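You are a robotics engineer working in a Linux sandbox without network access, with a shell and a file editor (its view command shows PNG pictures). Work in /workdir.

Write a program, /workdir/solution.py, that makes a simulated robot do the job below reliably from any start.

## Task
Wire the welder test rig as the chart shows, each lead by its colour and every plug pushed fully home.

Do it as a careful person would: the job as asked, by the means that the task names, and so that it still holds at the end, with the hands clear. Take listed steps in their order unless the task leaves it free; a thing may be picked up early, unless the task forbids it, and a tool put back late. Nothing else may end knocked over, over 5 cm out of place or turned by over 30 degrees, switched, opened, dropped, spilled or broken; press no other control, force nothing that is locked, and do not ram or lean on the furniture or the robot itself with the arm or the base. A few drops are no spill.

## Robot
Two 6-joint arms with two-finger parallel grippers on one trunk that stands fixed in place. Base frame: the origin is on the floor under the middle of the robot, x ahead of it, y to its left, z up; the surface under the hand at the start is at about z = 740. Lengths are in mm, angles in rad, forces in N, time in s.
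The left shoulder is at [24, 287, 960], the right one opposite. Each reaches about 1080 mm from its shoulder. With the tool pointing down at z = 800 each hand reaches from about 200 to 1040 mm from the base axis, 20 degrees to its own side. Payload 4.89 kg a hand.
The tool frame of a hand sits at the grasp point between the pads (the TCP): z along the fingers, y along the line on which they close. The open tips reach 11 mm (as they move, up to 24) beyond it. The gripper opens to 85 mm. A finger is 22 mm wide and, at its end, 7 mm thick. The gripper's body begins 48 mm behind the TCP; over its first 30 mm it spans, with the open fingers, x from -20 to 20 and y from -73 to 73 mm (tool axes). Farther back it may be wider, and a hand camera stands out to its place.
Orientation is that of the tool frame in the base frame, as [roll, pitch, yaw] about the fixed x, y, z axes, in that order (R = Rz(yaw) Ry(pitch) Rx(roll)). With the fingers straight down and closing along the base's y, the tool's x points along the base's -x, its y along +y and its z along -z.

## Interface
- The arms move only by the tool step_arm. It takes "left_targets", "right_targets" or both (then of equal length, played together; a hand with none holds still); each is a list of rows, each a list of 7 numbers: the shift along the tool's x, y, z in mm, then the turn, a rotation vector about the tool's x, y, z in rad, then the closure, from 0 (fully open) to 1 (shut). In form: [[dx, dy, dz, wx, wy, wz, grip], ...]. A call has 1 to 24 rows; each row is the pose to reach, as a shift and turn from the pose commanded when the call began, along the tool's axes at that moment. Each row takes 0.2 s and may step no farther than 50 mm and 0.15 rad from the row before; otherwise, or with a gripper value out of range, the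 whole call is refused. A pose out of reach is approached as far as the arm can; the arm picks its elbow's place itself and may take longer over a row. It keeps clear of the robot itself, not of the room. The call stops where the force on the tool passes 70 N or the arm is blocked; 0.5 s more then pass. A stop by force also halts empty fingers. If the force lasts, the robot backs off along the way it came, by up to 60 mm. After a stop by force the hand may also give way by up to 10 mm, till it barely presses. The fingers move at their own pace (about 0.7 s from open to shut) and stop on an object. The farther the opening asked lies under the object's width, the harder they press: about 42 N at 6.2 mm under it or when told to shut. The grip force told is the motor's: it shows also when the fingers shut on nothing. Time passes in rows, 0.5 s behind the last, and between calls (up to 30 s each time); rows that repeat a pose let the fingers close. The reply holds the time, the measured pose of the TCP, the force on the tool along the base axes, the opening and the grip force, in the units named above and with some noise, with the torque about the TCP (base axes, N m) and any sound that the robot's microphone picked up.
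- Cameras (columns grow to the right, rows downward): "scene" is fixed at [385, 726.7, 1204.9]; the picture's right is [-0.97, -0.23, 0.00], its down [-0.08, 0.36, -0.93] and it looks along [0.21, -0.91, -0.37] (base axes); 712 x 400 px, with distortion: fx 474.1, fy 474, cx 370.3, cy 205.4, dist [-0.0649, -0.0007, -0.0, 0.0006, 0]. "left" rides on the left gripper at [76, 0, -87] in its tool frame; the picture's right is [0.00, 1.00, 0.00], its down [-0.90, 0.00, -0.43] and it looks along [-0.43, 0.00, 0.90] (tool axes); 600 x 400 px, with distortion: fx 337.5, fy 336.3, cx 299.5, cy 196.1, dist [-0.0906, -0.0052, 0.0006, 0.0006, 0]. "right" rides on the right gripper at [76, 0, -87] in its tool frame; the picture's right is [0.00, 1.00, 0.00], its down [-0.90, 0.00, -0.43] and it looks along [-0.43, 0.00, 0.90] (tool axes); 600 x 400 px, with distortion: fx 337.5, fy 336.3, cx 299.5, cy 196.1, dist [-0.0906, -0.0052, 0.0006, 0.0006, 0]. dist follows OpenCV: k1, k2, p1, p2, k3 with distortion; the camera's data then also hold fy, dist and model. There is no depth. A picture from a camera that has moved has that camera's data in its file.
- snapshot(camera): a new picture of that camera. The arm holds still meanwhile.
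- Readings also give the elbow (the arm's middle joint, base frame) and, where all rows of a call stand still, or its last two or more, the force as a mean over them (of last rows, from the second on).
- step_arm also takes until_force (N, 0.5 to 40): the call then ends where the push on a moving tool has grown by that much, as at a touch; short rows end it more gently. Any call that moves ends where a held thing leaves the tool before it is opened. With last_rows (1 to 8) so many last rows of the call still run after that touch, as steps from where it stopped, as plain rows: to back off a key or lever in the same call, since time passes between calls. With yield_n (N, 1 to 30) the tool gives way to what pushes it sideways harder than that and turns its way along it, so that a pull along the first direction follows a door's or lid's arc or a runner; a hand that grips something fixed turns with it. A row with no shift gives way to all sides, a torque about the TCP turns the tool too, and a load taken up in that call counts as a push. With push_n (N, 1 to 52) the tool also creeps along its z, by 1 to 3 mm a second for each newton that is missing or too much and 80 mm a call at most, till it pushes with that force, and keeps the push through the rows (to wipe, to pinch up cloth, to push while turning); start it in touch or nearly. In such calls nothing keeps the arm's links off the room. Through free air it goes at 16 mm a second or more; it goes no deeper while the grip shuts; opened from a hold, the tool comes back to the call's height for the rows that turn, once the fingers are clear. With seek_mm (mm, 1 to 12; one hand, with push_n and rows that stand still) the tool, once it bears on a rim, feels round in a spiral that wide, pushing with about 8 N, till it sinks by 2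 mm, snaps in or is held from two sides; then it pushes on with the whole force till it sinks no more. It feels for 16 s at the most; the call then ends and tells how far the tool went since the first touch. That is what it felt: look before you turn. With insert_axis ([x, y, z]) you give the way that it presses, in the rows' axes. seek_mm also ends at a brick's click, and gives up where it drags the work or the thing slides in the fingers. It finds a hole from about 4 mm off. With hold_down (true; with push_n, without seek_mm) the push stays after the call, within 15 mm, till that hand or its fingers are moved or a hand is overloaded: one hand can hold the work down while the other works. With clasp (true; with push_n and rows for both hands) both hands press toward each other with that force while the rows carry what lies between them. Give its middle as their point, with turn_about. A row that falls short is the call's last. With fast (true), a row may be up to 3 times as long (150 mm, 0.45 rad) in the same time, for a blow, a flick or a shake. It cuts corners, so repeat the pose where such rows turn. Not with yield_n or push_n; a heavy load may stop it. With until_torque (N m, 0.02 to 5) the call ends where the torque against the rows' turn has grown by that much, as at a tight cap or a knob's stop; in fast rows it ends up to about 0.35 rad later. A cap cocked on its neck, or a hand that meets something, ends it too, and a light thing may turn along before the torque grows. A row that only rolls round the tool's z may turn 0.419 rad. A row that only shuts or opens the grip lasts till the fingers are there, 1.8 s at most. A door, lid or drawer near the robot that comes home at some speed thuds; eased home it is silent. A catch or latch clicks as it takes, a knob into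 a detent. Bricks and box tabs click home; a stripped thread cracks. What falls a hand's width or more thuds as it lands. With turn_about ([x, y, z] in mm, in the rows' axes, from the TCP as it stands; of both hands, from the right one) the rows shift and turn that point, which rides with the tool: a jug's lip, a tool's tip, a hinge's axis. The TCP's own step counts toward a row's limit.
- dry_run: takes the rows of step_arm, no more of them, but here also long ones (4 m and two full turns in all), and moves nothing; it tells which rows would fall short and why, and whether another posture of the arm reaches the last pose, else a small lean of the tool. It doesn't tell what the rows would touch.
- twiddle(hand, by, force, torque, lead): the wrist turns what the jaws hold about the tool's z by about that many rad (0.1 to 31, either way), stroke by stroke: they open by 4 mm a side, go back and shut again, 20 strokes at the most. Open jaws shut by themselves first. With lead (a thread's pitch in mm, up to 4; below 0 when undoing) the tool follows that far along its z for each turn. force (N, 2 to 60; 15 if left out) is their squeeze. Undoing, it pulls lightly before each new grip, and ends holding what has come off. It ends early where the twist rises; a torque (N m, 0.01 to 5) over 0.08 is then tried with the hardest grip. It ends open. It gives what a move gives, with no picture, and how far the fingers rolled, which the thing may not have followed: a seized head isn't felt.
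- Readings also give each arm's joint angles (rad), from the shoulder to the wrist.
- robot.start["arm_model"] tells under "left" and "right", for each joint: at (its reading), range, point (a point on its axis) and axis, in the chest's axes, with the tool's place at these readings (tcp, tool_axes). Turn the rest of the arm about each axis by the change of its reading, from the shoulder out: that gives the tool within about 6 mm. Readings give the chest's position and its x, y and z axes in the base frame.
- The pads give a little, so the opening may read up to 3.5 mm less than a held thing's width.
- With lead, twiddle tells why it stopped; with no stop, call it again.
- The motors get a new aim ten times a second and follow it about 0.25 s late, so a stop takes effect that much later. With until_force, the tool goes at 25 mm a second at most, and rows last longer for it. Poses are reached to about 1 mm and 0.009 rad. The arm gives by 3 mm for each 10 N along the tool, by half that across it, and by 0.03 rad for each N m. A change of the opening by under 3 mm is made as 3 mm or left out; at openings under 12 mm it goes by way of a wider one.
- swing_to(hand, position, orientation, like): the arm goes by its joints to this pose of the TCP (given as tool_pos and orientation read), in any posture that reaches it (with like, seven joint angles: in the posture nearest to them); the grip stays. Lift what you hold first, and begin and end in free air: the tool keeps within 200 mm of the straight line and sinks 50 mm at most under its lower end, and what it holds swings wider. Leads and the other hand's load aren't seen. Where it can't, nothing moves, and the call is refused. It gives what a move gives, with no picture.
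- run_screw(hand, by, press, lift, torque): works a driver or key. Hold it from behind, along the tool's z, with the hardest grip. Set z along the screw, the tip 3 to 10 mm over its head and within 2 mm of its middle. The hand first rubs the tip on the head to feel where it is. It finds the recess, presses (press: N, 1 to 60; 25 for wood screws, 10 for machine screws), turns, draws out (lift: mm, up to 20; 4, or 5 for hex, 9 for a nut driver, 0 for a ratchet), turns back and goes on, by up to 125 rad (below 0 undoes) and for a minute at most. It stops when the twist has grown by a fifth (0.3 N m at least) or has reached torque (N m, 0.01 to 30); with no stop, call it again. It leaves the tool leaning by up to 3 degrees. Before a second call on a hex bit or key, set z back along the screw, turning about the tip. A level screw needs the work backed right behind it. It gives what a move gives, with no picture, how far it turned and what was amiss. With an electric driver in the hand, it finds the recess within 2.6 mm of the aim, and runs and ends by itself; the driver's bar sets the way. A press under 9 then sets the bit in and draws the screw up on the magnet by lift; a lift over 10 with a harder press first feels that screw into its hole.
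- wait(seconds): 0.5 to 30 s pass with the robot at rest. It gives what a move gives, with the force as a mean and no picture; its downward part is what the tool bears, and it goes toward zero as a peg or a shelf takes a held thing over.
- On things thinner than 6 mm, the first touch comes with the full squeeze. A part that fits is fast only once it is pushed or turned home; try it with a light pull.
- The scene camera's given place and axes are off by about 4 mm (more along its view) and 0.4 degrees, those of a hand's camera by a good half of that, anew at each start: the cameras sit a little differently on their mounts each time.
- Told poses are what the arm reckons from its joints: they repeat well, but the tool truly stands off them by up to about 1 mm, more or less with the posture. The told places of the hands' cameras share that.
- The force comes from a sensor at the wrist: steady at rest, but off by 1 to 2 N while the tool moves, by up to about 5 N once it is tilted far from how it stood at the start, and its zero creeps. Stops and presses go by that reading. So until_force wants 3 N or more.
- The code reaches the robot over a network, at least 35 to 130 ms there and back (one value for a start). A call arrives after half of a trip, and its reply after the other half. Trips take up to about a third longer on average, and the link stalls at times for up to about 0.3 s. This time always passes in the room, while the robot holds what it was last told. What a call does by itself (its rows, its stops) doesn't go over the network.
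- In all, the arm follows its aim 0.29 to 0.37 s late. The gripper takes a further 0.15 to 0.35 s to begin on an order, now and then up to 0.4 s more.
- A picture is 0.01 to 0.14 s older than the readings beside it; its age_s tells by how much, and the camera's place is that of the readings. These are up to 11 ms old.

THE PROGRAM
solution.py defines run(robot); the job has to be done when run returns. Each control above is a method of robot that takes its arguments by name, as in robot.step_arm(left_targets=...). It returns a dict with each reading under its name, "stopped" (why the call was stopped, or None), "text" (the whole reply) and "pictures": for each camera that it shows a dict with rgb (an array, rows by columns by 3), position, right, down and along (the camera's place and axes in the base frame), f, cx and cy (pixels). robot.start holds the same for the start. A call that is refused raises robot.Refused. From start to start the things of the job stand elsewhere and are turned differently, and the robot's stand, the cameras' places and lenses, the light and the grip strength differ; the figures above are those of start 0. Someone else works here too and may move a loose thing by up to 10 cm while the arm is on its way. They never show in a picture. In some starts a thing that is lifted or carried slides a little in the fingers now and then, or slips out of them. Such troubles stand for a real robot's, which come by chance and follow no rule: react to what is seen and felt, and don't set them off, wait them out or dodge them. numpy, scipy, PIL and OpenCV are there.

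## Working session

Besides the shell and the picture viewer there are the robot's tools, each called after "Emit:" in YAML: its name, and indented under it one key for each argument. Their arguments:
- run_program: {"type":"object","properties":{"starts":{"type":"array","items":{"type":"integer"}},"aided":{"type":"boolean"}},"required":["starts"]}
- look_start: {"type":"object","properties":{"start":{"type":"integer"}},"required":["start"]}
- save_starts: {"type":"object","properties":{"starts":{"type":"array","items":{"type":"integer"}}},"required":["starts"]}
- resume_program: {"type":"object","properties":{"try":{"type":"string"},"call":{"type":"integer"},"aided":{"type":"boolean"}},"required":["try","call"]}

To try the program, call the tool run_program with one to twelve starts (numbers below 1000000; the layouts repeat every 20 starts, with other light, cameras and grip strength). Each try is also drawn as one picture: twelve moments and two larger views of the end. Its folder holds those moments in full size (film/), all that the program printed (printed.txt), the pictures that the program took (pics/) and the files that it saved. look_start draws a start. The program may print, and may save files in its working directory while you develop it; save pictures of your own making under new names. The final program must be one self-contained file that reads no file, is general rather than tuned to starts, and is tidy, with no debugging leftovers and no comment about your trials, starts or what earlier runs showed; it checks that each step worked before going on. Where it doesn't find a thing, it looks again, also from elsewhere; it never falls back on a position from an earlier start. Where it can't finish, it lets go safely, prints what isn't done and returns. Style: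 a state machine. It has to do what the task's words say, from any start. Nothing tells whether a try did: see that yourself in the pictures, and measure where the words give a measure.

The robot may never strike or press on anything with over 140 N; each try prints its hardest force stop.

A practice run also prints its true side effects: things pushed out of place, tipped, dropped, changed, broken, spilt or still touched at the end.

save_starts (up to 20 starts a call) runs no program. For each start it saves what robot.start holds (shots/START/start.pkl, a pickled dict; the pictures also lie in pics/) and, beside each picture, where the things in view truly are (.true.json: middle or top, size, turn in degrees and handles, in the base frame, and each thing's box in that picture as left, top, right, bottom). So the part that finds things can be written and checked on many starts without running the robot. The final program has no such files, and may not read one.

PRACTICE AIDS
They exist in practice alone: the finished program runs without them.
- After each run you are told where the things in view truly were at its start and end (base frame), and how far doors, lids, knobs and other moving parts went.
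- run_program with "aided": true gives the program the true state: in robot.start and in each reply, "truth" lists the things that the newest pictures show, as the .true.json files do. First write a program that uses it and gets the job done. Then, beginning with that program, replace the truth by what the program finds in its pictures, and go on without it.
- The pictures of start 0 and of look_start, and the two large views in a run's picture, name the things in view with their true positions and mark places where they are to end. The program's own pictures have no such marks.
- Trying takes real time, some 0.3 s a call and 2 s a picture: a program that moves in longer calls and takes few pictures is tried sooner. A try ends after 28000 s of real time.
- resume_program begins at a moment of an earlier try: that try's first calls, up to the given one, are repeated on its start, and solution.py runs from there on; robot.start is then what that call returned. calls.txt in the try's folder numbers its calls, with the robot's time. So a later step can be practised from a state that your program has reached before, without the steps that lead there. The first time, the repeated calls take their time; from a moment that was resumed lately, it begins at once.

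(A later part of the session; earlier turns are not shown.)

View /workdir/tmp/b.png

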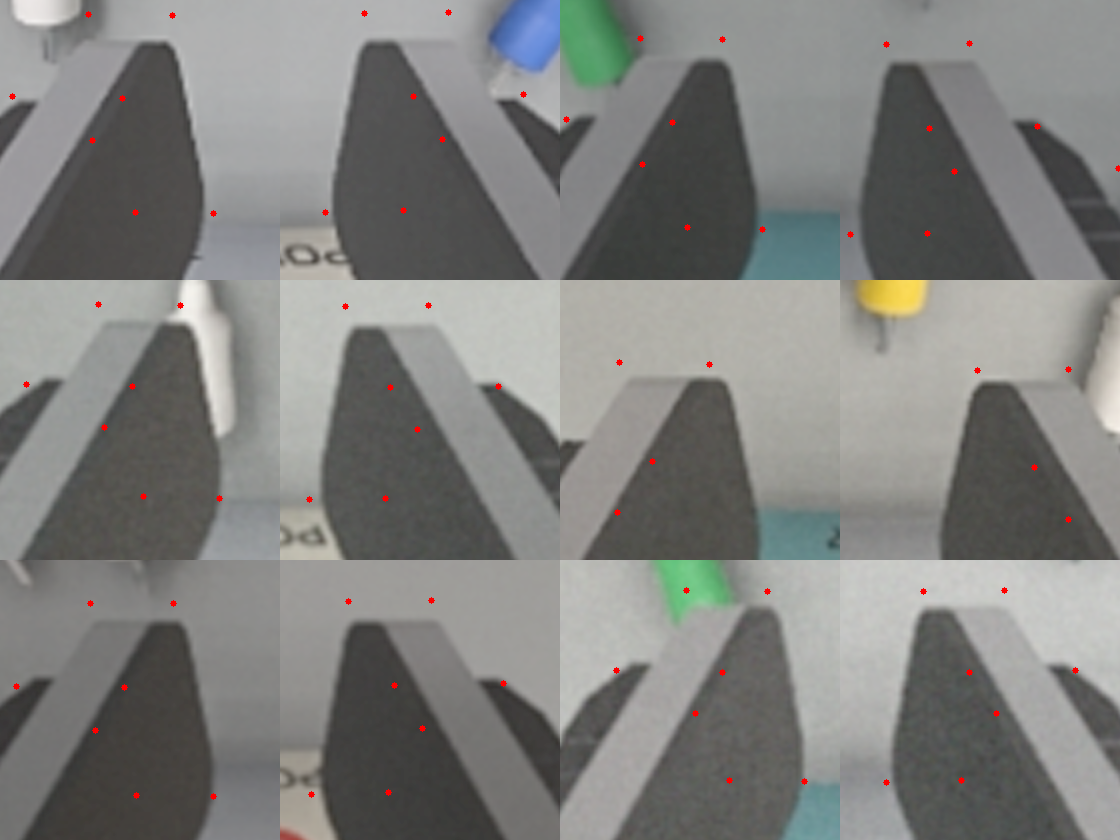

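```bash
cd /workdir && wc -l dev/*.py && cat dev/p1_see.py
```

```text
   39 dev/base.py
   17 dev/geo.py
   30 dev/meas.py
    7 dev/mont.py
  470 dev/p1_see.py
  102 dev/p2_hand.py
   19 dev/t1.py
   14 dev/t2.py
   30 dev/t3.py
   23 dev/t4.py
   18 dev/t5.py
  769 total
"""Wire the welder test rig as its chart shows.

The program finds the rig, reads the chart and measures the sockets with the hand cameras.
A state machine then takes one plug after the other: choose, inspect, grasp, carry, aim,
insert, release. Each step is checked by sight, force or sound, and a failed check leads to
a state that puts it right. Lengths are in mm, angles in rad and forces in N.
"""
import itertools
from dataclasses import dataclass, replace
from enum import Enum, auto

import cv2
import numpy as np
from scipy import ndimage
from scipy.optimize import least_squares
from scipy.spatial.transform import Rotation

UP = np.array([0.0, 0.0, 1.0])
TABLE_Z = 740.0

# The rig, in its own frame: x into the boxes from their faces, y to the left of the middle
# socket, z up from the table. Sockets are listed from left to right, as on the chart.
SOCKETS = {"L": 263.0, "N": 207.0, "1": 90.0, "2": 45.0, "3": 0.0, "4": -45.0, "5": -90.0,
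           "PROBE": -190.0, "FLASH": -245.0, "EARTH": -300.0}
SOCKET_HEIGHT = 42.0
SOCKET_RADIUS = 9.0
RIG_BLOCKS = (  # nearest x, right y, left y, height
    (0.0, 160.0, 310.0, 113.0), (0.0, -145.0, 145.0, 74.0), (0.0, -326.0, -166.0, 113.0),
    (15.0, -145.0, 145.0, 105.0), (45.0, -145.0, 145.0, 132.0), (185.0, -230.0, 230.0, 400.0))

# A plug, along its axis from the middle of its barrel toward its pin.
PLUG_RADIUS = 7.4
PLUG_FACE = 15.0
PLUG_TIP = 28.5
PLUG_PROFILE = ((-27.0, 2.8), (-17.5, 4.3), (-15.0, PLUG_RADIUS), (PLUG_FACE, PLUG_RADIUS))
CABLE_WIDTH = 4.0

# Hue, half its range (degrees) and least saturation of the coloured leads.
HUES = {"red": (0.0, 20.0, 0.42), "yellow": (45.0, 17.0, 0.52),
        "green": (128.0, 22.0, 0.40), "blue": (225.0, 22.0, 0.40)}
COLOURS = (*HUES, "white")


# ---------------------------------------------------------------- geometry

def unit(vector):
    return vector / np.linalg.norm(vector, axis=-1, keepdims=True)


def direction(yaw, pitch=0.0):
    return np.array([np.cos(yaw) * np.cos(pitch), np.sin(yaw) * np.cos(pitch), np.sin(pitch)])


def wrap(angle):
    return (angle + np.pi) % (2 * np.pi) - np.pi


def circle(count):
    angles = np.linspace(0, 2 * np.pi, count, endpoint=False)
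    return np.column_stack([np.cos(angles), np.sin(angles)])


def grid(first, second):
    return np.stack(np.meshgrid(first, second, indexing="ij"), axis=-1)


def ramp(value, low, high):
    return np.clip((value - low) / (high - low), 0.0, 1.0)


@dataclass
class Frame:
    """An upright frame: x along its heading, y to the left, z up."""
    origin: np.ndarray
    heading: float

    @property
    def axes(self):
        return Rotation.from_euler("z", self.heading).as_matrix()

    def at(self, x, y, z=0.0):
        return self.origin + np.stack(np.broadcast_arrays(x, y, z), axis=-1) @ self.axes.T

    def local(self, points):
        return (points - self.origin) @ self.axes


@dataclass
class Plug:
    colour: str
    centre: np.ndarray
    yaw: float
    pitch: float = 0.0
    support: float = 0.0

    @property
    def axis(self):
        return direction(self.yaw, self.pitch)

    @property
    def frame(self):
        return Frame(self.centre, self.yaw)

    def point(self, along):
        return self.centre + np.multiply.outer(along, self.axis)

    def moved(self, shift, turn):
        """The plug after the rigid motion: point -> turn @ point + shift."""
        axis = turn @ self.axis
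        return replace(self, centre=turn @ self.centre + shift, yaw=np.arctan2(axis[1], axis[0]),
                       pitch=np.arcsin(np.clip(axis[2], -1, 1)))


# ---------------------------------------------------------------- pictures

class View:
    """A picture with the camera that took it."""

    def __init__(self, picture, position, mount):
        self.rgb = picture["rgb"].astype(np.float32) + 4.0
        self.even = None
        self.hidden = np.zeros(self.rgb.shape[:2], np.float32)
        self.focal = np.array([picture["f"], picture.get("fy", picture["f"])])
        self.middle = np.array([picture["cx"], picture["cy"]])
        self.dist = np.array(picture.get("dist", np.zeros(5)), float)
        self.told_position = position
        self.told_axes = Rotation.from_matrix(
            np.column_stack([picture["right"], picture["down"], picture["along"]])).as_matrix()
        self.remount(mount)

    def remount(self, mount):
        """Correct the camera's told place by a shift and a turn in its own axes."""
        self.position = self.told_position + self.told_axes @ mount[:3]
        self.axes = self.told_axes @ Rotation.from_rotvec(mount[3:]).as_matrix()

    def project(self, points):
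        local = (points - self.position) @ self.axes
        depth = np.maximum(local[..., 2], 1e-3)
        x, y = np.clip(local[..., 0] / depth, -1.5, 1.5), np.clip(local[..., 1] / depth, -1, 1)
        k1, k2, p1, p2, k3 = self.dist
        r2 = x * x + y * y
        radial = 1 + r2 * (k1 + r2 * (k2 + r2 * k3))
        bent = np.stack([x * radial + 2 * p1 * x * y + p2 * (r2 + 2 * x * x),
                         y * radial + p1 * (r2 + 2 * y * y) + 2 * p2 * x * y], axis=-1)
        return bent * self.focal + self.middle

    def pick(self, pixels, image, outside=0.0):
        maps = pixels.astype(np.float32).reshape(-1, pixels.shape[-2], 2)
        values = cv2.remap(image, maps, None, cv2.INTER_LINEAR, borderValue=(outside,) * 3)
        return values.reshape(pixels.shape[:-1] + image.shape[2:])

    def colours(self, points):
        return self.pick(self.project(points), self.rgb, 4.0)

    def sees(self, points):
        return self.pick(self.project(points), self.hidden, 1.0) < 0.1

    def balance(self, points):
        """Scale the colours so that the surface at these points reads (1, 1, 1)."""
        shown = self.colours(points)[self.sees(points)]
        if len(shown) < 50:
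            shown = self.rgb[self.hidden < 0.1]
        self.even = self.rgb / np.median(shown, axis=0).astype(np.float32)


def hue_mask(even, colour, pale=0.0):
    """How surely (0 to 1) each white-balanced pixel has a lead's colour, or a paler one."""
    hue, saturation, value = np.moveaxis(cv2.cvtColor(even, cv2.COLOR_RGB2HSV), -1, 0)
    middle, spread, least = HUES[colour]
    off = np.abs((hue - middle + 180) % 360 - 180)
    return (ramp(off, spread + 4, spread - 4) * ramp(saturation + pale - least, -0.08, 0.08)
            * ramp(value, 0.2, 0.35))


def tint(even, colour):
    """A channel in which a lead of this colour is brighter than its surroundings."""
    r, g, b = np.moveaxis(even, -1, 0)
    return {"red": r - 1.3 * g + 0.3 * b, "yellow": np.minimum(0.85 * r, g) - b,
            "green": g - np.maximum(r, b), "blue": b - np.maximum(r, g),
            "white": np.minimum(np.minimum(r, g), b)}[colour]


def peak_offset(before, peak, after):
    """Where a parabola through three even samples has its top, from the middle one."""
    return np.clip(0.5 * (after - before) / np.maximum(2 * peak - before - after, 1e-6), -1, 1)


def strongest(slopes, steps, weights=1.0):
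    """The place and height of the highest peak in each row of slopes."""
    best = np.argmax((slopes * weights)[:, 1:-1], axis=1) + 1
    before, peak, after = (slopes[np.arange(len(best)), best + k] for k in (-1, 0, 1))
    return steps[best] + (steps[1] - steps[0]) * peak_offset(before, peak, after), peak


# ---------------------------------------------------------------- rig and sockets

def disc_contrast(view, centres, heading):
    """How much the picture shows an even, upright disc of socket size at each centre."""
    ring = Frame(np.zeros(3), heading).at(0.0, *circle(8).T)
    inner = np.log([view.colours(centres + 0.65 * SOCKET_RADIUS * way) for way in ring])
    outer = np.log([view.colours(centres + 1.30 * SOCKET_RADIUS * way) for way in ring])
    step = np.mean(outer - inner, axis=0)
    all_round = np.sum((outer - inner) * unit(step + 1e-6), axis=-1).min(axis=0)
    unevenness = np.linalg.norm(inner.std(axis=0), axis=-1)
    return np.clip(all_round - 0.5 * unevenness, 0.0, None) * view.sees(centres)


def find_rig(views):
    """The rig's frame, found by its row of ten sockets, or None."""
    cell = 2.0
    xs, ys = np.arange(500, 1050, cell), np.arange(-760, 760, cell)
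    centres = np.dstack([grid(xs, ys), np.full((len(xs), len(ys)), TABLE_Z + SOCKET_HEIGHT)])
    contrast = np.max([disc_contrast(view, centres, 0.0) for view in views], axis=0)
    contrast = ndimage.maximum_filter(np.minimum(contrast, 0.3) / 0.3, size=(5, 3))
    contrast = ndimage.uniform_filter(contrast, size=(3, 3))
    best, rig = 5.0, None
    for heading in np.arange(-0.4, 0.401, 0.01):
        total = sum(np.roll(contrast, (round(y * np.sin(heading) / cell),
                                       round(-y * np.cos(heading) / cell)), axis=(0, 1))
                    for y in SOCKETS.values())
        row, column = np.unravel_index(np.argmax(total), total.shape)
        if total[row, column] > best:
            best = total[row, column]
            rig = Frame(np.array([xs[row], ys[column], TABLE_Z]), heading)
    return rig


def find_socket(view, guess, heading, reach):
    """Where the socket near the guess shows on the upright plane through it, or None."""
    panel = Frame(guess, heading)
    offsets = grid(*[np.arange(-reach, reach + 0.1, 1.0)] * 2)
    contrast = disc_contrast(view, panel.at(0.0, offsets[..., 0], offsets[..., 1]), heading)
    if contrast.max() < 0.05:
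        return None
    weights = np.clip(contrast - 0.7 * contrast.max(), 0, None)
    centre = np.tensordot(weights, offsets, 2) / weights.sum()
    spokes, radii = circle(48), SOCKET_RADIUS + np.arange(-3.5, 3.51, 0.25)
    design = np.column_stack([spokes, np.ones(len(spokes))])
    for _ in range(2):
        flat = centre + spokes[:, None] * radii[:, None]
        colours = view.colours(panel.at(0.0, flat[..., 0], flat[..., 1]))
        step = unit(np.median(colours[:, -1] - colours[:, 0], axis=0) + 1e-6)
        edge, _ = strongest(ndimage.gaussian_filter1d(colours @ step, 2.0, order=1), radii)
        fit = least_squares(lambda p: design @ p - edge, [0, 0, SOCKET_RADIUS],
                            loss="cauchy", f_scale=0.25)
        centre = centre + fit.x[:2]
    if abs(fit.x[2] - SOCKET_RADIUS) > 0.9 or np.mean(np.abs(fit.fun) < 0.6) < 0.7:
        return None
    return panel.at(0.0, *centre)


def measure_sockets(views, rig):
    """Fit the camera's mount and the sockets' places to views from several sides.

    Returns the mount's correction, the rig's frame and the sockets' places, or None.
    """
    ys = np.array(list(SOCKETS.values()))
    nominal = rig.at(0.0, ys, SOCKET_HEIGHT)
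    sightings = []
    for view in views:
        found = {k: find_socket(view, place, rig.heading, 9.0) for k, place in enumerate(nominal)
                 if np.linalg.norm(place - view.position) < 340}
        seen = [k for k, place in found.items() if place is not None]
        if seen:
            sightings.append((view, seen, view.project(np.array([found[k] for k in seen]))))
    if len(sightings) < 4 or sum(len(seen) for _, seen, _ in sightings) < 14:
        return None

    def unpack(p):
        frame = Frame(rig.origin + p[6:9], rig.heading + p[9])
        return p[:6], frame, frame.at(0.0, ys, SOCKET_HEIGHT) + p[10:].reshape(-1, 3)

    spread = np.array([3.5, 3.5, 6.0] + [0.005] * 3 + [20.0, 20.0, 3.0, 0.1] + [0.7] * 3 * len(ys))

    def misfit(p):
        mount, _, places = unpack(p)
        errors = []
        for view, seen, pixels in sightings:
            view.remount(mount)
            errors.append((view.project(places[seen]) - pixels).ravel() / 0.4)
        errors = np.concatenate(errors)
        return np.concatenate([errors / (1 + (errors / 3) ** 2) ** 0.25, p / spread])

    fit = least_squares(misfit, np.zeros(len(spread)), x_scale=spread)
    if np.median(np.abs(fit.fun[:-len(spread)])) > 1.5:
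        return None
    mount, frame, places = unpack(fit.x)
    return mount, frame, dict(zip(SOCKETS, places))


# ---------------------------------------------------------------- chart

def read_chart(view, rig):
    """The colour that the chart gives each socket, or None.

    The chart draws the sockets in one row, in their order on the rig, and each lead as a
    wire that hangs between two of them.
    """
    spots = grid(np.arange(340.0, 150.0, -1.0), np.arange(250.0, -250.0, -1.0))
    board = rig.at(190.0 + 0.37 * (spots[..., 0] - 150.0), spots[..., 1], spots[..., 0])
    view.balance(board)
    even = view.pick(view.project(board), view.even, 1.0)
    columns = np.arange(even.shape[1])
    ends, tops = [], []

    def take_two(scores, least, colour):
        for _ in range(2):
            taken = [np.abs(columns - column) < 12 for column, _ in ends]
            free = np.where(np.any(taken, axis=0), 0.0, scores)
            if free.max() < least:
                return False
            ends.append((int(np.argmax(free)), colour))
        return True

    for colour in HUES:
        wire = cv2.GaussianBlur(hue_mask(even, colour, pale=0.18), (0, 0), 1.5)
        if not take_two(wire.sum(axis=0), 20.0, colour):
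            return None
        tops += [np.argmax(wire[:, column] > 0.5) for column, _ in ends[-2:]]
    if np.ptp(tops) > 14:
        return None

    light = cv2.GaussianBlur(even.min(axis=-1), (0, 0), 1.0)
    row = int(np.median(tops)) + 5
    around = [np.roll(light[row - 2], 8), np.roll(light[row - 2], -8), light[row - 9]]
    if not take_two(light[row] - np.max(around, axis=0), 0.12, "white"):
        return None
    return {socket: colour for socket, (_, colour) in zip(SOCKETS, sorted(ends))}


# ---------------------------------------------------------------- plugs

def outline(plug, eye):
    """Points on the plug's outline as seen from the eye, each with a neighbour along it."""
    side = unit(np.cross(plug.axis, plug.centre - eye))
    far = np.cross(plug.axis, side)
    far *= np.sign(far @ (plug.centre - eye))
    behind = 1.0 if plug.axis @ (plug.centre - eye) > 0 else -1.0
    stations, radii = np.array(PLUG_PROFILE).T
    along = np.concatenate([np.arange(-26.0, -20.0, 1.5), np.arange(-13.0, 14.0, 2.0)])
    arc = np.radians([-65, -52, -39, -26, 26, 39, 52, 65])
    shoulder = np.radians([-75, -62, -50, 50, 62, 75])

    def points(shift):
        flank = [plug.point(along + sign * shift)
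                 + sign * np.outer(np.interp(along + sign * shift, stations, radii), side)
                 for sign in (1, -1)]
        rims = [plug.point(end * (PLUG_FACE - 0.2))
                + (PLUG_RADIUS - 0.2) * (np.outer(np.sin(angles - 0.1 * end * shift), side)
                                         - np.outer(np.cos(angles - 0.1 * end * shift),
                                                    end * behind * far))
                for end, angles in ((1, arc), (-1, shoulder))]
        return np.concatenate(flank + rims)

    return points(0.0), points(0.3)


def fit_plug(views, guess, spread, start=None, reaches=(5.0, 2.5, 1.2)):
    """Fit a plug's outline to its edges in the views.

    spread tells how far x, y, z (in the guess's frame), yaw and pitch may be off the guess.
    The result's support is the share of the visible outline that lies on an edge.
    """
    def posed(p):
        return replace(guess, centre=guess.frame.at(*p[:3]), yaw=guess.yaw + p[3],
                       pitch=guess.pitch + p[4])

    spread = np.array([*spread, 0.25])
    start = start or guess
    pose = np.array([*guess.frame.local(start.centre), wrap(start.yaw - guess.yaw),
                     start.pitch - guess.pitch, 0.0])
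    channels = [tint(view.even, guess.colour) for view in views]
    for reach in reaches:
        edges = []
        for view, channel in zip(views, channels):
            points, neighbours = outline(posed(pose), view.position)
            pixels = view.project(points)
            normals = unit(view.project(neighbours) - pixels)[:, ::-1] * [1, -1]
            normals *= np.sign(np.sum(normals * (pixels - pixels.mean(axis=0))))
            scale = view.focal[0] / np.linalg.norm(guess.centre - view.position)
            half = int(reach * scale * 2) + 4
            steps = 0.5 * np.arange(-half, half + 1)
            profile = view.pick(pixels[:, None] + normals[:, None] * steps[:, None], channel)
            falls = -ndimage.gaussian_filter1d(profile, 2.0, order=1, mode="nearest")
            offsets, heights = strongest(falls, steps, 1 - 0.5 * (steps / steps[-1]) ** 2)
            visible = view.sees(points)
            edges.append((view, pixels + normals * offsets[:, None], normals, visible,
                          visible * ramp(heights, 0.003, 0.015), scale))

        def distances(p):
            return [np.sum((view.project(outline(posed(p), view.position)[0]) - found) * normals,
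                           axis=1) + p[5] for view, found, normals, *_ in edges]

        def misfit(p):
            errors = [edge[4] * d / 0.5 / (1 + (d / (0.3 * reach * edge[5])) ** 2) ** 0.4
                      for edge, d in zip(edges, distances(p))]
            return np.concatenate([*errors, p / spread])

        pose = least_squares(misfit, pose, x_scale=spread, max_nfev=8).x
    support = [np.sum(edge[4] * (np.abs(d) < 0.6 + 0.3 * edge[5])) / max(edge[3].sum(), 25)
               for edge, d in zip(edges, distances(pose))]
    return replace(posed(pose), support=min(support))


class TopView:
    """The table in front of the rig as a view shows it, seen from above at 1 mm a pixel."""
    NEAR, RIGHT = -380, -620

    def __init__(self, view, rig, height):
        self.view, self.rig, self.height = view, rig, height
        spots = grid(np.arange(self.NEAR, -2.0), np.arange(self.RIGHT, 560.0))
        points = rig.at(spots[..., 0], spots[..., 1], height)
        self.visible = view.sees(points)
        even = view.pick(view.project(points), cv2.GaussianBlur(view.even, (0, 0), 0.6), 1.0)
        even[~self.visible] = 1.0
        self.masks = {colour: hue_mask(even, colour) for colour in HUES}
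        light = even.min(axis=-1)
        coarse = np.clip(light[::3, ::3] * 100, 1, 255).astype(np.uint8)
        table = cv2.resize(cv2.medianBlur(coarse, 19), light.shape[::-1]) / 100.0
        self.masks["white"] = (ramp(light / np.maximum(table, 0.6), 1.12, 1.28)
                               * ramp(light / even.max(axis=-1), 0.7, 0.8)).astype(np.float32)

    def pick(self, image, points):
        cells = self.rig.local(points)[..., :2] - [self.NEAR, self.RIGHT]
        return ndimage.map_coordinates(image, np.moveaxis(cells, -1, 0), order=1)

    def likeness(self, colour, centres, yaw):
        """How much a plug with its cable seems to lie at each of these centres."""
        def mean(along, across):
            spots = grid(np.array(along, float), np.array(across, float)).reshape(-1, 2)
            points = centres[:, None] + Frame(np.zeros(3), yaw).at(*spots.T)
            return self.pick(self.masks[colour], points).mean(axis=1)

        barrel = mean(range(-12, 13, 4), (-5, -2, 2, 5))
        tail = mean((-21, -24, -27, -31), (0,))
        around = (mean(range(-12, 13, 6), (-12, 12)) + mean((-26, -30), (-7, 7))
                  + mean((22, 25), (-4, 0, 4)))
        return barrel * (0.7 + 0.3 * tail) - 0.3 * around

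    def plugs(self, colour):
        """The plugs of this colour that lie on the table."""
        thick = cv2.GaussianBlur(self.masks[colour], (0, 0), 4.5)
        peaks = np.argwhere((thick == ndimage.maximum_filter(thick, 21)) & (thick > 0.55))
        wide = cv2.blur(self.masks[colour], (45, 45))
        shifts = grid(np.arange(-10.0, 11, 2), np.arange(-10.0, 11, 2)).reshape(-1, 2)
        found = []
        for row, column in [peak for peak in peaks if wide[tuple(peak)] < 0.6][:12]:
            centres = self.rig.at(row + self.NEAR + shifts[:, 0],
                                  column + self.RIGHT + shifts[:, 1], self.height)
            yaws = np.radians(np.arange(-180, 180, 10))
            scores = np.array([self.likeness(colour, centres, yaw) for yaw in yaws])
            turn, spot = np.unravel_index(np.argmax(scores), scores.shape)
            if scores[turn, spot] < 0.45:
                continue
            plug = fit_plug([self.view], Plug(colour, centres[spot], yaws[turn]), LYING)
            if plug.support > 0.5 and self.view.sees(plug.point(np.array([-30.0, 0, 24]))).all():
                found.append(plug)
        return distinct(found)


LYING = (8.0, 8.0, 0.7, 0.3, 0.04)


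def distinct(plugs):
    """The plugs, best seen first, without second sightings of the same one."""
    kept = []
    for plug in sorted(plugs, key=lambda plug: -plug.support):
        if all(np.linalg.norm(plug.centre - other.centre) > 13 for other in kept):
            kept.append(plug)
    return kept
```

```bash
cd /workdir && cat dev/p2_hand.py && tail -60 solution.py && ls runs
```

```text
# ---------------------------------------------------------------- hands

FULL_OPENING = 85.0
FINGER_TIP = 23.6  # beyond the TCP, at the small openings used on plugs and cables
# Cuts through a finger: distance from its tip, half its width, its thickness.
FINGER = ((0.0, 11.0, 7.5), (12.0, 11.0, 9.0), (18.0, 11.5, 13.0), (37.0, 14.0, 21.0),
          (48.0, 19.0, 33.0), (70.0, 20.0, 44.0))


def tool_axes(yaw, tilt):
    """Fingers down, their tips leaning ahead by tilt toward the heading yaw."""
    return Rotation.from_euler("ZY", [yaw, -tilt]).as_matrix() @ np.diag([-1.0, 1.0, -1.0])


def finger_corners(width):
    """The corners of both fingers' cuts in the tool frame: finger, cut, corner, xyz."""
    tip = FINGER_TIP - 13.0 * max(width - 15.0, 0.0) ** 2 / 70.0 ** 2
    return np.array([[[(x, side * y, tip - back) for x in (-half, half)
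                       for y in (width / 2, width / 2 + thick)]
                      for back, half, thick in FINGER] for side in (1, -1)])


class Hand:
    """One arm with its gripper and camera."""

    def __init__(self, robot, name):
        self.robot, self.name = robot, name
        self.side = 1.0 if name == "left" else -1.0
        self.reply = robot.start
        self.aim, self.aim_axes = self.position, self.axes
        self.closure = 0.0
        self.camera = (robot.start["pictures"][name]["position"] - self.position) @ self.axes
        self.mount = np.zeros(6)
        self.rig, self.sockets = None, None
        self.sounds = []

    def reading(self, name):
        return np.array(self.reply[f"{self.name}_{name}"], float)

    @property
    def position(self):
        return self.reading("tool_pos")

    @property
    def axes(self):
        return Rotation.from_euler("xyz", self.reading("orientation")).as_matrix()

    @property
    def force(self):
        return self.reading("contact_force")

    @property
    def width(self):
        return float(self.reading("gripper_width"))

    def step(self, rows, **options):
        """Play rows from the commanded pose. Returns whether they ran to their end."""
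        targets = [[*map(float, row), self.closure] for row in rows]
        self.reply = self.robot.step_arm(**{f"{self.name}_targets": targets}, **options)
        self.sounds += [line for line in self.reply["text"].splitlines() if line.startswith("heard")]
        if self.reply["stopped"] or "commanded pose is now" in self.reply["text"]:
            self.aim, self.aim_axes = self.position, self.axes
            return False
        self.aim = self.aim + self.aim_axes @ rows[-1][:3]
        self.aim_axes = self.aim_axes @ Rotation.from_rotvec(rows[-1][3:]).as_matrix()
        return True

    def move(self, position, axes=None, opening=None, stride=40.0, settle=0, **options):
        """Go straight to a pose. Returns whether nothing stopped the hand."""
        axes = self.aim_axes if axes is None else axes
        if opening is not None:
            self.closure = 1.0 - opening / FULL_OPENING
        while True:
            shift = self.aim_axes.T @ (position - self.aim)
            turn = Rotation.from_matrix(self.aim_axes.T @ axes).as_rotvec()
            count = int(max(np.linalg.norm(shift) / stride, np.linalg.norm(turn) / 0.13)) + 1
            rows = [np.concatenate([shift, turn]) * (k + 1) / count for k in range(count)]
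            rows += rows[-1:] * settle
            if not self.step(rows[:24], **options):
                return False
            if len(rows) <= 24:
                return True

    def grip(self, opening):
        self.move(self.aim, opening=opening, settle=4)

    def place_camera(self, position, yaw, tilt):
        axes = tool_axes(yaw, tilt)
        return self.move(position - axes @ self.camera, axes, FULL_OPENING, settle=1)

    def look(self):
        """A new picture, with the part that the fingers hide marked."""
        picture = self.robot.snapshot(camera=self.name)["pictures"][self.name]
        view = View(picture, self.position + self.axes @ self.camera, self.mount)
        corners = view.project(self.position + finger_corners(self.width) @ self.axes.T)
        for finger in corners:
            for cuts in zip(finger, finger[1:]):
                hull = cv2.convexHull(np.concatenate(cuts).round().astype(np.int32))
                cv2.fillConvexPoly(view.hidden, hull, 1.0)
        return view
        self.aim_axes = self.aim_axes @ Rotation.from_rotvec(rows[-1][3:]).as_matrix()
        return True

    def move(self, position, axes=None, opening=None, stride=40.0, settle=0, **options):
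        """Go straight to a pose. Returns whether nothing stopped the hand."""
        axes = self.aim_axes if axes is None else axes
        if opening is not None:
            self.closure = 1.0 - opening / FULL_OPENING
        while True:
            shift = self.aim_axes.T @ (position - self.aim)
            turn = Rotation.from_matrix(self.aim_axes.T @ axes).as_rotvec()
            count = int(max(np.linalg.norm(shift) / stride, np.linalg.norm(turn) / 0.13)) + 1
            rows = [np.concatenate([shift, turn]) * (k + 1) / count for k in range(count)]
            rows += rows[-1:] * settle
            if not self.step(rows[:24], **options):
                return False
            if len(rows) <= 24:
                return True

    def grip(self, opening):
        self.move(self.aim, opening=opening, settle=4)

    def place_camera(self, position, yaw, tilt):
        axes = tool_axes(yaw, tilt)
        return self.move(position - axes @ CAMERA_IN_TOOL, axes, FULL_OPENING, settle=1)

    def look(self):
        """A new picture, with the part that the fingers hide marked."""
        picture = self.robot.snapshot(camera=self.name)["pictures"][self.name]
        view = View(picture, self.mount)
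        corners = view.project(self.position + finger_corners(self.width) @ self.axes.T)
        for finger in corners:
            for cuts in zip(finger, finger[1:]):
                hull = cv2.convexHull(np.concatenate(cuts).round().astype(np.int32))
                cv2.fillConvexPoly(view.hidden, hull, 1.0)
        return view

import pickle
def run(robot):
    L, Q = Hand(robot, 'left'), Hand(robot, 'right')
    shots = []
    def snap(a, tag):
        r = robot.snapshot(camera=a.name)
        shots.append((a.name, r['pictures'][a.name], a.position, a.axes, r.get('truth'), tag, a.width))
        return View(r['pictures'][a.name])
    Q.move(np.array([480, -280, 1000.]), tool_axes(0, 0.55))
    L.move(np.array([480, 200, 1000.]), tool_axes(0, 0.55))
    rig = find_rig([snap(L, 'rig'), snap(Q, 'rig')])
    for a, o in ((L, Q), (Q, L)):
        o.move(np.array([450, o.side * 480, 1080.]), tool_axes(0, 0))
        m = 130 if a is L else -150
        for x, y, z, yaw, tilt in ((-230, m, 210, 0, 0.5), (-190, m + 110, 160, -0.6, 0.5), (-190, m - 110, 160, 0.6, 0.5),
                                   (-215, m, 100, 0, 0.85), (-160, m, 175, 0, 0.1), (-150, m + 60, 150, 0, 0.26), (-150, m - 60, 150, 0, 0.26)):
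            ok = a.place_camera(rig.at(x, y, z), rig.heading + yaw, tilt)
            print(a.name, ok, np.round(a.position - a.aim, 1), a.reply['stopped'])
            snap(a, 'cal')
        a.place_camera(rig.at(-200, m * 1.3, 290), rig.heading, -0.1); snap(a, 'table')
        if a is L:
            a.place_camera(rig.at(-160, 0, 290), rig.heading, 1.13); snap(a, 'chart')
    pickle.dump(shots, open('shots.pkl', 'wb'))
002_start1
003_start0
004_start0
005_start0
006_start0
007_start20
007_start21
007_start22
007_start23
007_start24
007_start25
007_start26
007_start27
007_start28
007_start29
008_start22
008_start27
008_start28
```

```bash
cd /workdir && ls runs/004_start0 runs/005_start0 runs/006_start0 shots/0 shots/0/pics; cat runs/006_start0/printed.txt | head -80; cat dev/t5.py; cat shots/0/pics/000_scene.true.json | head -c 3000
```

```text
runs/004_start0:
calls.txt
film
film.png
pics
printed.txt
shots.pkl
solution.py

runs/005_start0:
calls.txt
film
film.png
pics
printed.txt
shots.pkl
solution.py

runs/006_start0:
calls.txt
film
film.png
printed.txt
solution.py

shots/0:
pics
start.pkl

shots/0/pics:
000_left.json
000_left.png
000_left.true.json
000_right.json
000_right.png
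000_right.true.json
000_scene.json
000_scene.png
000_scene.true.json
1 -2.5 cmd [663.4 190.5 801. ] [660.3, 190.3, 800.4] 0.255 F [-9.8, -1.7, 1.2] []
1 -2.0 cmd [663.4 191.  801. ] [661.3, 191.5, 800.3] 0.258 F [-6.2, 1.6, 0.1] []
1 -1.5 cmd [663.4 191.5 801. ] [661.5, 191.7, 800.2] 0.258 F [-6.1, 1.6, 0.8] []
1 -1.0 cmd [663.4 192.  801. ] [663.1, 192.6, 800.5] 0.262 F [-2.0, 1.9, 0.0] []
1 -0.5 cmd [663.4 192.5 801. ] [663.0, 192.7, 800.4] 0.262 F [-0.7, 0.5, 0.3] []
1 0.0 cmd [663.4 193.  801. ] [662.8, 192.8, 800.2] 0.262 F [-0.4, -1.0, 0.2] []
1 0.5 cmd [663.4 193.5 801. ] [662.9, 193.0, 800.4] 0.262 F [-1.2, -2.6, -0.3] []
1 1.0 cmd [663.4 194.  801. ] [662.4, 193.6, 800.3] 0.262 F [-1.6, -2.9, 0.1] []
1 1.5 cmd [663.4 194.5 801. ] [661.4, 193.9, 800.1] 0.258 F [-4.1, -2.4, -0.2] []
1 2.0 cmd [663.4 195.  801. ] [661.5, 193.8, 800.2] 0.258 F [-4.6, -3.1, 0.0] []
1 2.5 cmd [663.4 195.5 801. ] [660.5, 195.6, 800.1] 0.255 F [-9.2, 0.1, 0.9] []
2 -2.5 cmd [663.4 193.  798.5] [660.4, 192.8, 797.6] 0.255 F [-8.2, 0.4, 0.9] []
2 -2.0 cmd [663.4 193.  799. ] [661.0, 192.7, 798.9] 0.258 F [-4.9, -1.3, 1.0] []
2 -1.5 cmd [663.4 193.  799.5] [661.0, 193.1, 799.3] 0.258 F [-5.6, -1.2, 1.3] []
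2 -1.0 cmd [663.4 193.  800. ] [662.5, 193.3, 800.0] 0.264 F [-0.2, -2.0, 1.0] []
2 -0.5 cmd [663.4 193.  800.5] [662.7, 192.9, 800.0] 0.262 F [-0.3, -0.5, -0.6] []
2 0.0 cmd [663.4 193.  801. ] [662.7, 193.0, 800.5] 0.262 F [0.2, -0.6, 0.1] []
2 0.5 cmd [663.4 193.  801.5] [662.4, 192.9, 801.1] 0.26 F [-0.5, -1.1, -1.7] []
2 1.0 cmd [663.4 193.  802. ] [662.7, 193.0, 801.1] 0.26 F [-0.7, -1.0, -2.1] []
2 1.5 cmd [663.4 193.  802.5] [662.6, 192.9, 801.6] 0.26 F [-0.6, -0.6, -1.9] []
2 2.0 cmd [663.4 193.  803. ] [662.1, 192.8, 802.0] 0.258 F [-2.7, -1.0, -1.4] []
2 2.5 cmd [663.4 193.  803.5] [661.7, 192.7, 802.2] 0.258 F [-2.6, -0.9, -1.4] []
in 0 cmd [660.9 193.  801. ] [659.9, 192.9, 801.0] 0.262 F [-0.3, -0.8, -0.3] []
in 1 cmd [661.9 193.  801. ] [660.8, 193.1, 800.9] 0.262 F [0.0, -1.0, -0.6] []
in 2 cmd [662.9 193.  801. ] [661.7, 193.2, 801.0] 0.262 F [-0.5, -0.8, -0.5] []
in 3 cmd [663.9 193.  801. ] [662.8, 193.3, 801.2] 0.265 F [-1.1, -1.9, 1.8] []
in 4 cmd [664.9 193.  801. ] [663.9, 192.9, 801.3] 0.263 F [-2.8, -1.8, 2.3] []
in 5 cmd [665.9 193.  801. ] [664.3, 192.9, 801.3] 0.263 F [-3.4, -1.5, 2.2] []
in 6 cmd [666.9 193.  801. ] [665.1, 193.2, 801.5] 0.262 F [-4.8, -1.8, 2.0] []
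in 7 cmd [667.9 193.  801. ] [666.6, 193.1, 801.2] 0.262 F [-3.6, -1.4, 1.4] []
in 8 cmd [668.9 193.  801. ] [667.6, 192.9, 801.2] 0.262 F [-3.7, -1.3, 2.3] []
in 9 cmd [669.9 193.  801. ] [668.0, 192.9, 801.2] 0.262 F [-5.9, -1.8, 2.3] []
in 10 cmd [670.9 193.  801. ] [668.4, 192.9, 801.4] 0.26 F [-6.5, -1.6, 2.5] []
in 11 cmd [671.9 193.  801. ] [669.0, 193.0, 801.3] 0.258 F [-9.0, 0.0, 2.8] []
in 12 cmd [672.9 193.  801. ] [669.6, 192.8, 801.3] 0.257 F [-11.1, -0.3, 3.3] []
in 13 cmd [673.9 193.  801. ] [670.0, 192.8, 801.2] 0.255 F [-12.0, -0.4, 3.7] []
in 14 cmd [674.9 193.  801. ] [670.3, 192.9, 801.2] 0.251 F [-15.3, -0.4, 4.4] []
in 15 cmd [675.9 193.  801. ] [670.3, 192.9, 801.2] 0.251 F [-15.8, -0.2, 4.7] []
in 16 cmd [676.9 193.  801. ] [671.2, 193.0, 801.3] 0.248 F [-17.4, -1.0, 4.5] []
in 17 cmd [677.9 193.  801. ] [672.4, 193.0, 801.4] 0.248 F [-17.8, -0.8, 4.8] []
in 18 cmd [678.9 193.  801. ] [673.1, 193.0, 801.6] 0.248 F [-19.8, -0.9, 7.0] []
in 19 cmd [679.9 193.  801. ] [673.9, 193.0, 801.7] 0.248 F [-20.6, -0.5, 7.5] ['heard: snap']
in 20 cmd [680.9 193.  801. ] [675.1, 192.8, 801.7] 0.248 F [-20.1, 1.1, 7.5] []
in 21 cmd [681.9 193.  801. ] [675.3, 192.9, 801.8] 0.245 F [-22.0, -0.6, 8.0] []
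in 22 cmd [682.9 193.  801. ] [675.5, 192.8, 801.9] 0.241 F [-25.4, 0.9, 9.1] []
out 22 cmd [682.9 193.  801. ] [675.6, 192.8, 801.9] 0.243 F [-24.9, 1.1, 9.1] []
out 21 cmd [681.9 193.  801. ] [675.6, 192.8, 801.9] 0.243 F [-22.8, 1.6, 8.3] []
out 20 cmd [680.9 193.  801. ] [675.6, 192.8, 801.9] 0.246 F [-19.3, -0.4, 7.3] []
out 19 cmd [679.9 193.  801. ] [675.6, 192.8, 801.9] 0.25 F [-16.6, 0.0, 7.0] []
out 18 cmd [678.9 193.  801. ] [675.5, 192.8, 801.9] 0.251 F [-14.1, 0.0, 6.2] []
out 17 cmd [677.9 193.  801. ] [675.5, 192.8, 801.9] 0.254 F [-11.2, 0.7, 5.7] []
out 16 cmd [676.9 193.  801. ] [675.4, 192.9, 801.9] 0.257 F [-7.6, -1.4, 4.9] []
out 15 cmd [675.9 193.  801. ] [675.3, 192.9, 801.8] 0.26 F [-4.7, -1.2, 4.3] []
out 14 cmd [674.9 193.  801. ] [675.3, 192.8, 801.8] 0.264 F [-2.0, -0.8, 3.7] []
out 13 cmd [673.9 193.  801. ] [675.2, 192.8, 801.8] 0.266 F [0.9, -0.6, 2.7] []
out 12 cmd [672.9 193.  801. ] [675.1, 192.9, 801.8] 0.271 F [4.6, -2.6, 2.4] []
out 11 cmd [671.9 193.  801. ] [675.1, 192.9, 801.7] 0.272 F [8.3, -2.6, 1.7] []
out 10 cmd [670.9 193.  801. ] [675.0, 192.9, 801.7] 0.276 F [11.2, -2.5, 1.5] []
out 9 cmd [669.9 193.  801. ] [674.6, 192.9, 801.7] 0.277 F [13.4, -2.0, 1.0] []
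out 8 cmd [668.9 193.  801. ] [673.2, 192.9, 802.2] 0.277 F [13.0, -1.1, 0.9] []
out 7 cmd [667.9 193.  801. ] [672.5, 193.0, 801.9] 0.277 F [12.9, -1.4, 1.2] []
out 6 cmd [666.9 193.  801. ] [668.5, 192.8, 802.0] 0.272 F [5.1, -1.9, 2.0] []
out 5 cmd [665.9 193.  801. ] [666.8, 192.9, 801.8] 0.269 F [3.9, -2.4, 0.7] []
out 4 cmd [664.9 193.  801. ] [665.3, 193.0, 801.7] 0.267 F [1.8, -2.7, 1.5] []
out 3 cmd [663.9 193.  801. ] [663.0, 192.8, 801.3] 0.262 F [-2.9, -0.7, 1.6] ['heard: pop']
out 2 cmd [662.9 193.  801. ] [662.6, 192.8, 800.8] 0.262 F [-0.3, -0.7, 0.3] []
out 1 cmd [661.9 193.  801. ] [661.3, 192.7, 800.7] 0.262 F [-0.3, -0.7, -0.2] []
import sys,pickle,time
exec(open('dev/p1_see.py').read()+open('dev/p2_hand.py').read())
np.set_printoptions(precision=2,suppress=True,linewidth=200)
nom=np.column_stack([[0,1,0],[-0.9025,0,-0.4305],[-0.4305,0,0.9025]])
for s in (22,27,28):
    S=pickle.load(open(f'runs/008_start{s}/shots.pkl','rb'))
    for h in ('left','right'):
        A=[];b=[];rv=[]
        for x in S:
            if x[0]==h:
                v=View(x[1]); R=v.axes@nom.T; A.append(np.hstack([R,np.eye(3)])); b.append(v.position-x[2]); rv.append(Rotation.from_matrix(x[3].T@R).as_rotvec())
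        A=np.vstack(A);b=np.concatenate(b);p=np.linalg.lstsq(A,b,rcond=None)[0]
        r0=(b-A[:,:3]@[76,0,-87]).reshape(-1,3)
        print(s,h,'tool',p[:3],'base',p[3:],'rms',np.std(A@p-b).round(2),'| nominal: d',r0.mean(0),'sd',r0.std(0),'rot',np.degrees(np.mean(rv,0)))
import glob
for i in range(0,20,2):
    d=pickle.load(open(f'shots/{i}/start.pkl','rb'))
    print(i,[ (d['pictures'][h]['position']-np.array(d[h+'_tool_pos'])-[-76,0,87]).round(1) for h in ('left','right')], d['pictures']['left']['cx'],d['pictures']['left']['dist'][:2],d['pictures']['left']['along'])
{"time_s": 0.0, "things": [{"name": "red test lead", "centre": [516.0, 72.0, 743.0], "corners": [[601.0, 109.0, 747.0], [462.0, 101.0, 742.0], [458.0, 48.0, 742.0], [595.0, 23.0, 747.0]], "top_z": 747.0, "box": [330, 291, 427, 335]}, {"name": "red test plug", "centre": [626.0, 107.0, 747.0], "size": [15.0, 15.0, 55.0], "yaw": -94.0, "tilt": 90, "foot_top_z": [740.0, 755.0], "box": [299, 311, 331, 323]}, {"name": "red test plug", "centre": [621.0, 21.0, 747.0], "size": [15.0, 15.0, 55.0], "yaw": -94.0, "tilt": 90, "foot_top_z": [740.0, 755.0], "box": [319, 285, 348, 296]}, {"name": "blue test lead", "centre": [442.0, 167.0, 743.0], "corners": [[535.0, 154.0, 747.0], [412.0, 222.0, 742.0], [379.0, 178.0, 741.0], [485.0, 84.0, 748.0]], "top_z": 748.0, "box": [361, 319, 467, 392]}, {"name": "blue test plug", "centre": [556.0, 140.0, 747.0], "size": [15.0, 15.0, 55.0], "yaw": -125.0, "tilt": 90, "foot_top_z": [740.0, 755.0], "box": [340, 326, 364, 345]}, {"name": "blue test plug", "centre": [506.0, 70.0, 748.0], "size": [15.0, 15.0, 55.0], "yaw": -125.0, "tilt": 89, "foot_top_z": [740.0, 756.0], "box": [380, 306, 404, 322]}, {"name": "green test lead", "centre": [412.0, -265.0, 742.0], "corners": [[497.0, -303.0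, 747.0], [492.0, -217.0, 747.0], [358.0, -239.0, 739.0], [359.0, -300.0, 739.0]], "top_z": 747.0, "box": [423, 224, 490, 247]}, {"name": "green test plug", "centre": [517.0, -216.0, 747.0], "size": [15.0, 15.0, 55.0], "yaw": -87.0, "tilt": 90, "foot_top_z": [740.0, 755.0], "box": [398, 236, 423, 243]}, {"name": "green test plug", "centre": [522.0, -301.0, 747.0], "size": [15.0, 15.0, 55.0], "yaw": -87.0, "tilt": 90, "foot_top_z": [739.0, 755.0], "box": [403, 221, 426, 228]}, {"name": "white test lead", "centre": [550.0, -34.0, 745.0], "corners": [[642.0, -13.0, 747.0], [520.0, 13.0, 742.0], [492.0, -56.0, 748.0], [614.0, -94.0, 747.0]], "top_z": 749.0, "box": [328, 260, 413, 298]}, {"name": "white test plug", "centre": [666.0, -21.0, 747.0], "size": [15.0, 15.0, 55.0], "yaw": -109.0, "tilt": 90, "foot_top_z": [740.0, 755.0], "box": [306, 270, 330, 281]}, {"name": "white test plug", "centre": [638.0, -103.0, 747.0], "size": [15.0, 15.0, 55.0], "yaw": -109.0, "tilt": 90, "foot_top_z": [740.0, 755.0], "box": [333, 252, 355, 263]}, {"name": "yellow test lead", "centre": [445.0, -115.0, 743.0], "corners": [[529.0, -75.0, 747.0], [402.0, -78.0, 742.0], [389.0, -144.0, 742.0], [525.0, -161.0, 747.0]], "top_z": 747.0, "box": [394, 249, 474, 281]}, {"name": "yellow test plug", "centre": [555.0, -77.0, 747.0], "size": [15.0, 15.0, 55.0], "yaw": -93.0, "tilt": 90, "foot_top_z": [740.0, 755.0], "box": [368, 264, 394, 272]}, {"name": "yellow test plug", "centre": [551.0, -163.0, 747.0], "size": [15.0, 15.0, 55.0], "yaw": -93.0, "tilt": 90, "foot_top_z": [740.0, 755.0], "box": [378, 245, 404, 253]}]}
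```

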